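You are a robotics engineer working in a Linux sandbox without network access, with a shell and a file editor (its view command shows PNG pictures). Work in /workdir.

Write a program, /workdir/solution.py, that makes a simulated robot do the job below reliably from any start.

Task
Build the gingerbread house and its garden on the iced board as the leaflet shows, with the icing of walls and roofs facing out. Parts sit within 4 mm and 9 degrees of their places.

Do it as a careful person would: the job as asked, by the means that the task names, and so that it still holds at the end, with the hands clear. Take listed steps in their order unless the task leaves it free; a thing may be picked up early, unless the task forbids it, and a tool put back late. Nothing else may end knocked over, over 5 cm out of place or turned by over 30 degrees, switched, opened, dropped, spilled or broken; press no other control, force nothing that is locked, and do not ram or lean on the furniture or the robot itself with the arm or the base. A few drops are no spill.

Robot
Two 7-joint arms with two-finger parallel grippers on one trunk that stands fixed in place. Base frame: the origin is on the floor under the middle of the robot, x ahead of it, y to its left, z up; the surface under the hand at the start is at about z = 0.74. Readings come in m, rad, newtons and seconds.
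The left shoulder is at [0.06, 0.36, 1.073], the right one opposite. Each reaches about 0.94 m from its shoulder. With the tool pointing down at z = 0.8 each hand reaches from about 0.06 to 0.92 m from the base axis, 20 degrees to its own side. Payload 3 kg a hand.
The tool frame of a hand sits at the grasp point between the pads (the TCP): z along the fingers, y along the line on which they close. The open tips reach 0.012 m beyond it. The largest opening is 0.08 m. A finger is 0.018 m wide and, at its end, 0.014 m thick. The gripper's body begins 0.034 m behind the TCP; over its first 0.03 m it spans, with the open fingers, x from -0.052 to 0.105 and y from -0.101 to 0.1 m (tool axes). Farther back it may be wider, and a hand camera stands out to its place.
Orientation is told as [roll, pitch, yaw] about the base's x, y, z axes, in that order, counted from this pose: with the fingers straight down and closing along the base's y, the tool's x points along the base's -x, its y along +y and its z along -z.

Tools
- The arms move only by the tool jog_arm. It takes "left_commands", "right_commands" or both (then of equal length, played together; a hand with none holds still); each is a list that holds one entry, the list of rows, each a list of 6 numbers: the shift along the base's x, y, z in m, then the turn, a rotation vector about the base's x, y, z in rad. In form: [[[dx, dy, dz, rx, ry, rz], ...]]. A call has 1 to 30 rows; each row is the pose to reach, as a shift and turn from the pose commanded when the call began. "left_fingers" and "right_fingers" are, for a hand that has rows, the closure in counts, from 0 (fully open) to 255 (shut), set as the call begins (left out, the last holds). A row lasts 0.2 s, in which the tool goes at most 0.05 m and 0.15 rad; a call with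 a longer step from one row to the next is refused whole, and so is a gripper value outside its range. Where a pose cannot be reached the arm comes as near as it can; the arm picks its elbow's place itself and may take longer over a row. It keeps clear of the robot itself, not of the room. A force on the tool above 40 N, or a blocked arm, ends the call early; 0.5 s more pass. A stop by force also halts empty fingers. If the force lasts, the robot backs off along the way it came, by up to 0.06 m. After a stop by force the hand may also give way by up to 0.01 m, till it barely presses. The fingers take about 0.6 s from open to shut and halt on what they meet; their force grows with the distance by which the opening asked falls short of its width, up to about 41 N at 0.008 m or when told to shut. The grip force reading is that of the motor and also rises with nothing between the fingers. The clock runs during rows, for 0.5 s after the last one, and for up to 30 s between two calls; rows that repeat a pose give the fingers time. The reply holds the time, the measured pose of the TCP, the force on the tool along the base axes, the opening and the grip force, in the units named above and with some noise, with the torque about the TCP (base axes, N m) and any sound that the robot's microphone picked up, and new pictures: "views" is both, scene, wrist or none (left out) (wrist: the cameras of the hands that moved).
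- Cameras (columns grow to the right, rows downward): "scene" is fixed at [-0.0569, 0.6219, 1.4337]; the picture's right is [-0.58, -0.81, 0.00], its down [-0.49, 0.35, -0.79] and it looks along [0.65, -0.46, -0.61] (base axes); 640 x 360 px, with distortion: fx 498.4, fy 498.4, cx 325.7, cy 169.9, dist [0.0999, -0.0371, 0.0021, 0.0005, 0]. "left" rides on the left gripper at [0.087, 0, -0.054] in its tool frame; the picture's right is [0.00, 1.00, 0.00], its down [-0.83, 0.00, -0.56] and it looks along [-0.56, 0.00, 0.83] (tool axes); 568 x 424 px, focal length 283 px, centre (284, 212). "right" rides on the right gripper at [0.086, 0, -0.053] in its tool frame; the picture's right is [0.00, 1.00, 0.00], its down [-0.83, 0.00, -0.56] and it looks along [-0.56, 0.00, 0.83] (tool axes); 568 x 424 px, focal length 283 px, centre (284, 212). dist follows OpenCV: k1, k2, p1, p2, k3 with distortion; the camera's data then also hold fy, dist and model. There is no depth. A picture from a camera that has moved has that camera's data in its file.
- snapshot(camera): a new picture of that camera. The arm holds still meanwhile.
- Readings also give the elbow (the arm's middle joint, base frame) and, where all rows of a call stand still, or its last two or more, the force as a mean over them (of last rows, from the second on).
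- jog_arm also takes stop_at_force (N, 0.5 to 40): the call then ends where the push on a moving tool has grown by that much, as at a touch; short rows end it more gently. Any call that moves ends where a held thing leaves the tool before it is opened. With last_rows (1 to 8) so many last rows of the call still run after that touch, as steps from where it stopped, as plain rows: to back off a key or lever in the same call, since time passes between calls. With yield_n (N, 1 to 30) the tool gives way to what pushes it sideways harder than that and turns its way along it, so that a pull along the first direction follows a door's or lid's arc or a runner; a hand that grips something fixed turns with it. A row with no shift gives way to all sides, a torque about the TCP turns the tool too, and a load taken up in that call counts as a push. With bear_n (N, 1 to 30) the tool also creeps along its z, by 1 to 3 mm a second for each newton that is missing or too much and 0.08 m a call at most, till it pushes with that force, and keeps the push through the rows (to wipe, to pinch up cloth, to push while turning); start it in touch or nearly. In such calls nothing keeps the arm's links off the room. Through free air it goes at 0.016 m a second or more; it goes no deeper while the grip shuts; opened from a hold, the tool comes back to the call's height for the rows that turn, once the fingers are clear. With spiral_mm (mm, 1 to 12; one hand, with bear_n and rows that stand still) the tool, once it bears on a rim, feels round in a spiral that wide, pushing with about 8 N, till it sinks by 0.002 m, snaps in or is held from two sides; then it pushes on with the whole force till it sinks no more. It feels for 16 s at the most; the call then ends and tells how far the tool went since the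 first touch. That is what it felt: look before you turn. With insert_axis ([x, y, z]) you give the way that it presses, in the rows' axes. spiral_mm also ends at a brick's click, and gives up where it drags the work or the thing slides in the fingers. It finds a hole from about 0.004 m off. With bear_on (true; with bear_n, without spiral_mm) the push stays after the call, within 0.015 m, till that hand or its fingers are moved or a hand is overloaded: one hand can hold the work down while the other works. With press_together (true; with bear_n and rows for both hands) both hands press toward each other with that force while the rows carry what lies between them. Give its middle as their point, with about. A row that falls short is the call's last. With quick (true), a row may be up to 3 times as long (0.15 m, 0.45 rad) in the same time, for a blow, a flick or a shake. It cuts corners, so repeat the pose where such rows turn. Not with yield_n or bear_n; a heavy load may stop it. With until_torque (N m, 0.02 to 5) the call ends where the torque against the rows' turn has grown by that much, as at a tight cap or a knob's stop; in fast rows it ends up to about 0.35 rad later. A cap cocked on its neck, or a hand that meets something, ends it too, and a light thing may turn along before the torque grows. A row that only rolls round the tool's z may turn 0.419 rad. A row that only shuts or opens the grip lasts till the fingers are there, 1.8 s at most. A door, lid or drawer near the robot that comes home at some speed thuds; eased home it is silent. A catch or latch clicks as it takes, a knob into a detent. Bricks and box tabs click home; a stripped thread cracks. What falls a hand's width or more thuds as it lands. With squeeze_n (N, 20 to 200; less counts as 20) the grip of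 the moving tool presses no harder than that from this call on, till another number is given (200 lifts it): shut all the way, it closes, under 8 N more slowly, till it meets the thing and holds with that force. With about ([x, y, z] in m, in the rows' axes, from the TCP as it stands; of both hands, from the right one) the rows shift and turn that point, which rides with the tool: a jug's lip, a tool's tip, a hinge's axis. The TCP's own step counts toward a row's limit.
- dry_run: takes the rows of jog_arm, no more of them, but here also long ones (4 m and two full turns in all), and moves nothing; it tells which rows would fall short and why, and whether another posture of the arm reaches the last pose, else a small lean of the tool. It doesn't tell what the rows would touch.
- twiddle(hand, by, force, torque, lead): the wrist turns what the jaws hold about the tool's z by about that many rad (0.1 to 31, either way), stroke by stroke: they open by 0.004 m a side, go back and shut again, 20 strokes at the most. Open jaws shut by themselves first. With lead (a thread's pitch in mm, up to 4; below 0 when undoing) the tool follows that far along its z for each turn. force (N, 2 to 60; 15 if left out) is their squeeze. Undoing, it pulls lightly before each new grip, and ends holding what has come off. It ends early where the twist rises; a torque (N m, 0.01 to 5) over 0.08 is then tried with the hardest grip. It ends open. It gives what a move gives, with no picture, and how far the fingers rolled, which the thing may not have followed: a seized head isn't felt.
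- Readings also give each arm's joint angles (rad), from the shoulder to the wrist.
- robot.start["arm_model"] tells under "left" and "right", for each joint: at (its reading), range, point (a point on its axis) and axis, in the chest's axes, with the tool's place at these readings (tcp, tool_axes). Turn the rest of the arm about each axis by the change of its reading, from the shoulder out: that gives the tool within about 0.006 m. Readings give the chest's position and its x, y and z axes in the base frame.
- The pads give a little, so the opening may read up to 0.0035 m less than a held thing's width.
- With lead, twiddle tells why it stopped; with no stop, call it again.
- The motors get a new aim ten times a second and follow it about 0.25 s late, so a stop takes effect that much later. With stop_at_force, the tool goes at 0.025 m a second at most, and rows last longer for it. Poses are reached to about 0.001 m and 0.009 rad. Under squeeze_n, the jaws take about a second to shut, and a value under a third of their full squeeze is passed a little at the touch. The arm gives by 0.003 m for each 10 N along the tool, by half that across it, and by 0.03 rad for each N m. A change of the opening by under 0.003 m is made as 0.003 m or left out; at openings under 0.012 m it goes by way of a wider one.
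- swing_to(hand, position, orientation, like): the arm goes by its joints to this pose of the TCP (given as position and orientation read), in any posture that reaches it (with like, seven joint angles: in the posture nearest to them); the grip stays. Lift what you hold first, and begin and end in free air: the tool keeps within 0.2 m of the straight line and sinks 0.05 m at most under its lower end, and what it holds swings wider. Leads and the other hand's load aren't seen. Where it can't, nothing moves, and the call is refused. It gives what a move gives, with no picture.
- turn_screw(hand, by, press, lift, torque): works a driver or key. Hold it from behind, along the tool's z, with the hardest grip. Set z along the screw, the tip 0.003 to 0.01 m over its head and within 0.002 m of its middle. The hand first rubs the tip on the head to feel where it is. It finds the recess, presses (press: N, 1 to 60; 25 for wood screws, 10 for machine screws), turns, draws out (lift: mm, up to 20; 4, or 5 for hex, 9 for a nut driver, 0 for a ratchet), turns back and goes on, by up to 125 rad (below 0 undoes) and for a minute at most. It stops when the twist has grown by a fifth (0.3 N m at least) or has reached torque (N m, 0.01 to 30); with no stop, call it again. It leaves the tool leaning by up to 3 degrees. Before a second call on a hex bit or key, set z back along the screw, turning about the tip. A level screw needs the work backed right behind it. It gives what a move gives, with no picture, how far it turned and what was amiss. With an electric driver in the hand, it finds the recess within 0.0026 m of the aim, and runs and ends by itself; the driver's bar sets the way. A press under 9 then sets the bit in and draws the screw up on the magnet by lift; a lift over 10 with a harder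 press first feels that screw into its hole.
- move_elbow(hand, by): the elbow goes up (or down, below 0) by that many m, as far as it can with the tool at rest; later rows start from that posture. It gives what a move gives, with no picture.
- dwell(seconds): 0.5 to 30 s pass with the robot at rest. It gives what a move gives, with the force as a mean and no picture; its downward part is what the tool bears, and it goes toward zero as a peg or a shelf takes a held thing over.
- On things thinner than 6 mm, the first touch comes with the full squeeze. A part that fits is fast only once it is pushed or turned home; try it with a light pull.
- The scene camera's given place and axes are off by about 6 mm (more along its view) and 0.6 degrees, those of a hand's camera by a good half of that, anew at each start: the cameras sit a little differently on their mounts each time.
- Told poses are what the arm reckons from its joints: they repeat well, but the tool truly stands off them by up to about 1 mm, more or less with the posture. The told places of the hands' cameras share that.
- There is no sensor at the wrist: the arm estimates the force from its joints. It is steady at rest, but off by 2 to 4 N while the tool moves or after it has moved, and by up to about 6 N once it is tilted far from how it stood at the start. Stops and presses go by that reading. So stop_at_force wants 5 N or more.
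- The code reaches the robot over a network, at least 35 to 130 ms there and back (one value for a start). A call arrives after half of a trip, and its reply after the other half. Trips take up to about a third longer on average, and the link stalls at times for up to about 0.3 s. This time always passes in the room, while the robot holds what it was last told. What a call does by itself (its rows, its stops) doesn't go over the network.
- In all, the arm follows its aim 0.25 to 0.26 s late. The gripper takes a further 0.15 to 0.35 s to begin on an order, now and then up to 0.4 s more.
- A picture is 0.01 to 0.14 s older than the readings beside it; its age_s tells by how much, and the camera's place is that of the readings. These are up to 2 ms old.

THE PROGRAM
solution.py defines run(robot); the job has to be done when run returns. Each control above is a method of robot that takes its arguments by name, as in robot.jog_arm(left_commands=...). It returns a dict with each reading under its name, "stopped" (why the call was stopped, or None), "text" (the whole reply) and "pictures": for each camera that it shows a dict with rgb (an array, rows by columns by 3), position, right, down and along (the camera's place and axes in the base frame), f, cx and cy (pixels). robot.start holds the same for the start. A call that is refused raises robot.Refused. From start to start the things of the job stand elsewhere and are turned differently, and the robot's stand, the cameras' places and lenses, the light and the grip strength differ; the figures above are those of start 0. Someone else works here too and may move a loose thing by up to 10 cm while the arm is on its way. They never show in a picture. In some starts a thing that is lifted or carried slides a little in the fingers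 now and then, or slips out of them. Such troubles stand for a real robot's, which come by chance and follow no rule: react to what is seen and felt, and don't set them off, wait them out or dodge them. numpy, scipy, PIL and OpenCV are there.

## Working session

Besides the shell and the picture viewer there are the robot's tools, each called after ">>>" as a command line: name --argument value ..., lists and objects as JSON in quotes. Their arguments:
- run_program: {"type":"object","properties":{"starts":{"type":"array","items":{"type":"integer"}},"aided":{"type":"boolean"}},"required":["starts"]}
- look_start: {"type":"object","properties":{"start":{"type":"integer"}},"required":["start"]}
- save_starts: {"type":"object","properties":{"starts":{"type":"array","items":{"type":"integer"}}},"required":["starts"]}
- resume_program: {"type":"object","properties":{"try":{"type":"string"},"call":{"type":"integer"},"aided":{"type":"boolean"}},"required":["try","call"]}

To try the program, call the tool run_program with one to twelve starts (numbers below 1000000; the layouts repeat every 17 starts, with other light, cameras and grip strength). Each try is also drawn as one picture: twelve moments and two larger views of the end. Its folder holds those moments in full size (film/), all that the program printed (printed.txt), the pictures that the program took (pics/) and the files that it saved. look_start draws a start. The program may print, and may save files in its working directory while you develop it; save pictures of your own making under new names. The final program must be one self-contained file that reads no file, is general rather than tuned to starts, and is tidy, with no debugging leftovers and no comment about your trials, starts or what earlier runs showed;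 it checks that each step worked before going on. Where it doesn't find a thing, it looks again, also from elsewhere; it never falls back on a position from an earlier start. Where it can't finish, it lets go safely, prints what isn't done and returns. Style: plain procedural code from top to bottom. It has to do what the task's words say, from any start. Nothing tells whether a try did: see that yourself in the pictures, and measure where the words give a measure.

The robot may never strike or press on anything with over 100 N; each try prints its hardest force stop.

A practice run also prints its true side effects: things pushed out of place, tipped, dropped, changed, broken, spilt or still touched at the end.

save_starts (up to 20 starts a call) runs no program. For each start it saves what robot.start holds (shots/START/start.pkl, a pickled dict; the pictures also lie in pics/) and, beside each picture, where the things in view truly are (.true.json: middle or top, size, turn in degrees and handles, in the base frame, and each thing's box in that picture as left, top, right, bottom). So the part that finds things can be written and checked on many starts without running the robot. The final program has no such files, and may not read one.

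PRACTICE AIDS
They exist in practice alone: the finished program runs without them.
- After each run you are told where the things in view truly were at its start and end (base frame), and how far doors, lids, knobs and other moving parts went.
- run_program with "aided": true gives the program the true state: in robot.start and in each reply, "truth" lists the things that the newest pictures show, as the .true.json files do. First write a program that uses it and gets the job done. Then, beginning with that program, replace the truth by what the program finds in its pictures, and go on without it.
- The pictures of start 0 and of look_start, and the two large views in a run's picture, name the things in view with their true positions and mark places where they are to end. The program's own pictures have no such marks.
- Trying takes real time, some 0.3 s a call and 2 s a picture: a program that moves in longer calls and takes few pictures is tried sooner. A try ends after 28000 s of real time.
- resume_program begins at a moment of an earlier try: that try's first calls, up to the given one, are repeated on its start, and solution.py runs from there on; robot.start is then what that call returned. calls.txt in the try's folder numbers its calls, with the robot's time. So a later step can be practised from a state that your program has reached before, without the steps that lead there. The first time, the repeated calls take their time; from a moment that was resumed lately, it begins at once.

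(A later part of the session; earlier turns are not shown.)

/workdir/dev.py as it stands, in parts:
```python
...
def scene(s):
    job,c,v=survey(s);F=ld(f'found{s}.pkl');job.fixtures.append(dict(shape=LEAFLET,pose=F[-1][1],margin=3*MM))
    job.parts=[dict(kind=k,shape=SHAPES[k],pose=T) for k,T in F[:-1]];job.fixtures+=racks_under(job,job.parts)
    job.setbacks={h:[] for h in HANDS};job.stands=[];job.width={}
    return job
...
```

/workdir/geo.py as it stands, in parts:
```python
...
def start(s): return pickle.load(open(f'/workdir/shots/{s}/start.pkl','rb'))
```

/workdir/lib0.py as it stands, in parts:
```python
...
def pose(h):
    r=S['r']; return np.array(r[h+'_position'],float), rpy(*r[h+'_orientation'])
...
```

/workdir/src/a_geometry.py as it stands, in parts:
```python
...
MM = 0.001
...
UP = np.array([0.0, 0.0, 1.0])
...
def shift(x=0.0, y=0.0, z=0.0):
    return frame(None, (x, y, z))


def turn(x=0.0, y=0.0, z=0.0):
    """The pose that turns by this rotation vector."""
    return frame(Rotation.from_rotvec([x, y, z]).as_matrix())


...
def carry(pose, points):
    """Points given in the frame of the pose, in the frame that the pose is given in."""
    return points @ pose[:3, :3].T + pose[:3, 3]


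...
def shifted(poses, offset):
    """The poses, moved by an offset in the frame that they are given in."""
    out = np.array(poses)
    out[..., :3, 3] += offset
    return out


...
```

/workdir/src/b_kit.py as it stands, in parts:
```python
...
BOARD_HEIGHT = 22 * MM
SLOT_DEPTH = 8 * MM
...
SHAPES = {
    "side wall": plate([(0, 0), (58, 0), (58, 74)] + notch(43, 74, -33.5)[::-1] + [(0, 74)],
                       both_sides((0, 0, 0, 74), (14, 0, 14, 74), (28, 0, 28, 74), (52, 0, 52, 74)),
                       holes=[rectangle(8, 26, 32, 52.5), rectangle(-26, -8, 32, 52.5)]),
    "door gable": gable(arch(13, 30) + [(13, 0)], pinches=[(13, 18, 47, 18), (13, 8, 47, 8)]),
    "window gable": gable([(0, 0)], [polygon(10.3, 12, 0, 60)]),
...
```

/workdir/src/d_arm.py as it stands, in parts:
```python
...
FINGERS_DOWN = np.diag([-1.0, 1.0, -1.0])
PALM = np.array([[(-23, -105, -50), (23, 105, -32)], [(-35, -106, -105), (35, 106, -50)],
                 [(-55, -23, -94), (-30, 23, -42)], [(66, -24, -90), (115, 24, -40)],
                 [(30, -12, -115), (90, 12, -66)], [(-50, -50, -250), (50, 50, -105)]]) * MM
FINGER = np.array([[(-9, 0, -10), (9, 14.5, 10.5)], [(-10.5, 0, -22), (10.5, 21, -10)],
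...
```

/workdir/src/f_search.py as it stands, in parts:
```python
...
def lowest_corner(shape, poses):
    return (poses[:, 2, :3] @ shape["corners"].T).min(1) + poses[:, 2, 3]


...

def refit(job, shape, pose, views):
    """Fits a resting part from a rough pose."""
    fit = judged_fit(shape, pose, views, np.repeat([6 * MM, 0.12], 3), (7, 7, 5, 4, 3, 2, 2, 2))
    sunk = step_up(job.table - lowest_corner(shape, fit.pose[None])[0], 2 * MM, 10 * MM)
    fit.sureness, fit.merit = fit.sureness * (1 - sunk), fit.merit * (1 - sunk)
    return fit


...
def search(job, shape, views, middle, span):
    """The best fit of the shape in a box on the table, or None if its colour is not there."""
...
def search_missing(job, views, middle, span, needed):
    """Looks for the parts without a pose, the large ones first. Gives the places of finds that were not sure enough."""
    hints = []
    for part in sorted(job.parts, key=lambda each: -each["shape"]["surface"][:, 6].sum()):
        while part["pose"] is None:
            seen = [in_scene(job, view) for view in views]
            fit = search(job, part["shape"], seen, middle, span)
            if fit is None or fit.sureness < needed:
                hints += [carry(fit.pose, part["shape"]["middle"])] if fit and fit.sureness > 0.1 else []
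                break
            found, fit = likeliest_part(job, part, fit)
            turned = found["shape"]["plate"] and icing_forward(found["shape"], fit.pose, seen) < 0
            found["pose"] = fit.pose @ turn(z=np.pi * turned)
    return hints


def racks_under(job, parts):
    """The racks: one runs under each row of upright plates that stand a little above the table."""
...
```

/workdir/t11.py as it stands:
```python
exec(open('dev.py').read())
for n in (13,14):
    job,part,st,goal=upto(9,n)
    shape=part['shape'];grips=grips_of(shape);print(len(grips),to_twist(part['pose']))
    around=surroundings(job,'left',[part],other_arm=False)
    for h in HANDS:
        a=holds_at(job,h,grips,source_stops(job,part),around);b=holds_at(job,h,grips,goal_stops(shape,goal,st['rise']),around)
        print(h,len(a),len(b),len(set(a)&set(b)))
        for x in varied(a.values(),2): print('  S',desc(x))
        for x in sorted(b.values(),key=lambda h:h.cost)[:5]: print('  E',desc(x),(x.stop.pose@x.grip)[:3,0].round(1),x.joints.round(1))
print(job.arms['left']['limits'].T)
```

```bash
cd /workdir && export OMP_NUM_THREADS=1 OPENBLAS_NUM_THREADS=1 && cat > ed.py <<'EOF'
def sub(f,a,b,n=1):
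    f=f if '.' in f else __import__('glob').glob(f'/workdir/src/{f}_*.py')[0]
    s=open(f).read();assert s.count(a)>=1,(f,a);assert n==0 or s.count(a)==1,('many',f,a);open(f,'w').write(s.replace(a,b))
def redef(f,name,text):
    import re
    f=f if '.' in f else __import__('glob').glob(f'/workdir/src/{f}_*.py')[0]
    s=open(f).read();m=re.search(r'^def '+name+r'\(.*?(?=^\S|\Z)',s,re.S|re.M) 
    i=s.index('def '+name+'(') if s.startswith('def '+name+'(') else s.index('\ndef '+name+'(')+1
    m=re.search(r'\n\n\n(?=\S)|\Z',s[i:]);j=i+m.start()
    rest=s[j:] if text.strip() else s[j:].lstrip('\n')
    open(f,'w').write((s[:i]+text.strip('\n')+rest).rstrip('\n')+'\n')
EOF
python - <<'EOF'
from ed import *
sub('d','''PALM = np.array([[(-23, -105, -50), (23, 105, -32)], [(-35, -106, -105), (35, 106, -50)],
                 [(-55, -23, -94), (-30, 23, -42)], [(66, -24, -90), (115, 24, -40)],
                 [(30, -12, -115), (90, 12, -66)], [(-50, -50, -250), (50, 50, -105)]]) * MM''','''PALM = np.array([[(-23, -103, -50), (23, 103, -33)], [(-35, -106, -105), (35, 106, -50)],
                 [(-53, -23, -94), (-30, 23, -42)], [(66, -24, -64), (105, 24, -41)], [(66, -24, -90), (115, 24, -60)],
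                 [(30, -12, -115), (90, 12, -66)], [(-50, -50, -250), (50, 50, -105)]]) * MM''')
sub('f','''def refit(job''','''def settled(job, shape, pose):
    """The pose of a resting part, set level and onto the floor under it where it is nearly so."""
    middle = carry(pose, shape["middle"])
    axis = np.abs(pose[2, :3]).argmax()
    level = turn(*np.cross(pose[:3, axis] * np.sign(pose[2, axis]), UP))
    level = shift(*middle) @ level @ shift(*-middle) @ pose
    if np.linalg.norm(carry(level, shape["corners"]) - carry(pose, shape["corners"]), axis=1).max() > 2.5 * MM:
        return pose
    floors = job.table + np.array([0, BOARD_HEIGHT - SLOT_DEPTH, BOARD_HEIGHT] + [RACK_FLOOR] * shape["plate"])
    fall = min(floors - lowest_corner(shape, level[None])[0], key=abs)
    return shifted(level, fall * UP * (abs(fall) < 2 * MM))


def refit(job''')
sub('f','''found["pose"] = fit.pose @ turn(z=np.pi * turned)''','''found["pose"] = settled(job, found["shape"], fit.pose) @ turn(z=np.pi * turned)''')
sub('dev.py','''job.parts=[dict(kind=k,shape=SHAPES[k],pose=T) for k,T in F[:-1]];job.fixtures+=racks_under(job,job.parts)
    job.setbacks''','''job.parts=[dict(kind=k,shape=SHAPES[k],pose=settled(job,SHAPES[k],T)) for k,T in F[:-1]];job.fixtures+=racks_under(job,job.parts)
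    job.setbacks''')
EOF
python t11.py | cut -c1-130
```

```text
480 [ 0.632  0.671  0.739  0.     0.    -1.768]
left 56 2 2
  S l w17 p[ 0  0 15] z[ 0.  0. -1.] c0.4 g4.5 s0.0
  S l w17 p[ 0  0 15] z[ 0.  0. -1.] c0.4 g4.5 s0.0
  E l w17 p[ 0  0 21] z[ 0.67  0.22 -0.71] c3.2 g3.0 s0.5 [0.7 0.2 0.7] [ 0.6  0.7 -0.5  2.  -2.1  0.2 -0.4]
  E l w17 p[ 0  0 21] z[ 0.67  0.22 -0.71] c3.2 g3.0 s0.5 [0.7 0.2 0.7] [ 0.6  0.7 -0.5  2.  -2.1  0.2 -0.4]
right 0 4 0
  E r w17 p[ 0 -2 21] z[ 0.5  -0.   -0.87] c1.8 g4.2 s0.5 [-0.9  0.  -0.5] [ 0.8  1.3  0.   0.8 -0.6  0.7  1.2]
  E r w17 p[ 0  2 21] z[ 0.5  -0.   -0.87] c1.8 g4.2 s0.5 [-0.9  0.  -0.5] [ 0.8  1.3  0.   0.8 -0.6  0.7  1.2]
  E r w17 p[ 0 -2 18] z[ 0.48  0.15 -0.87] c2.1 g1.3 s0.5 [-0.8 -0.3 -0.5] [ 0.8  1.2 -0.   1.  -0.5  0.5  0.9]
  E r w17 p[ 0  2 18] z[ 0.48  0.15 -0.87] c2.1 g1.3 s0.5 [-0.8 -0.3 -0.5] [ 0.8  1.2 -0.   1.  -0.5  0.5  0.9]
480 [ 0.652 -0.161  0.739 -0.    -0.     2.143]
left 56 8 6
  S l w17 p[ 0  1 18] z[ 0.23  0.12 -0.97] c0.6 g5.9 s0.0
  S l w17 p[ 0 -1 18] z[ 0.23  0.12 -0.97] c0.6 g5.9 s0.0
  E l w17 p[ 0  0 21] z[ 0.57  0.41 -0.71] c2.3 g1.8 s0.2 [0.6 0.4 0.7] [ 0.7  0.7 -0.3  1.9 -1.4  0.5 -0.8]
  E l w17 p[ 0  0 21] z[ 0.57  0.41 -0.71] c2.3 g1.8 s0.2 [0.6 0.4 0.7] [ 0.7  0.7 -0.3  1.9 -1.4  0.5 -0.8]
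  E l w17 p[ 0 -2 18] z[ 0.41  0.29 -0.87] c2.9 g1.3 s0.5 [-0.7 -0.5 -0.5] [ 0.6  0.7 -0.3  2.  -0.9  0.3  1.9]
  E l w17 p[ 0  2 18] z[ 0.41  0.29 -0.87] c2.9 g1.3 s0.5 [-0.7 -0.5 -0.5] [ 0.6  0.7 -0.3  2.  -0.9  0.3  1.9]
  E l w17 p[ 0  2 21] z[ 0.41  0.29 -0.87] c2.9 g1.2 s0.2 [-0.7 -0.5 -0.5] [ 0.6  0.7 -0.3  2.  -0.9  0.3  1.9]
right 52 4 4
  S r w17 p[ 0  0 15] z[ 0.  0. -1.] c0.4 g4.5 s0.0
  S r w17 p[ 0  0 15] z[ 0.  0. -1.] c0.4 g4.5 s0.0
  E r w17 p[ 0 -2 21] z[ 0.5  -0.   -0.87] c1.7 g4.2 s0.5 [-0.9  0.  -0.5] [ 0.8  1.1 -0.1  1.2 -0.6  0.5  1.3]
  E r w17 p[ 0  2 21] z[ 0.5  -0.   -0.87] c1.7 g4.2 s0.5 [-0.9  0.  -0.5] [ 0.8  1.1 -0.1  1.2 -0.6  0.5  1.3]
  E r w17 p[ 0  2 18] z[ 0.48 -0.16 -0.87] c2.1 g1.3 s0.5 [-0.8  0.3 -0.5] [ 0.8  1.1 -0.   1.1 -0.7  0.8  1.6]
  E r w17 p[ 0 -2 18] z[ 0.48 -0.16 -0.87] c2.1 g1.3 s0.5 [-0.8  0.3 -0.5] [ 0.8  1.1 -0.   1.1 -0.7  0.8  1.6]
[[-2.762 -1.628 -2.762  0.66  -2.762  0.2   -3.548]
 [ 2.762  1.628  2.762  2.937  2.762  3.024  1.977]]
```

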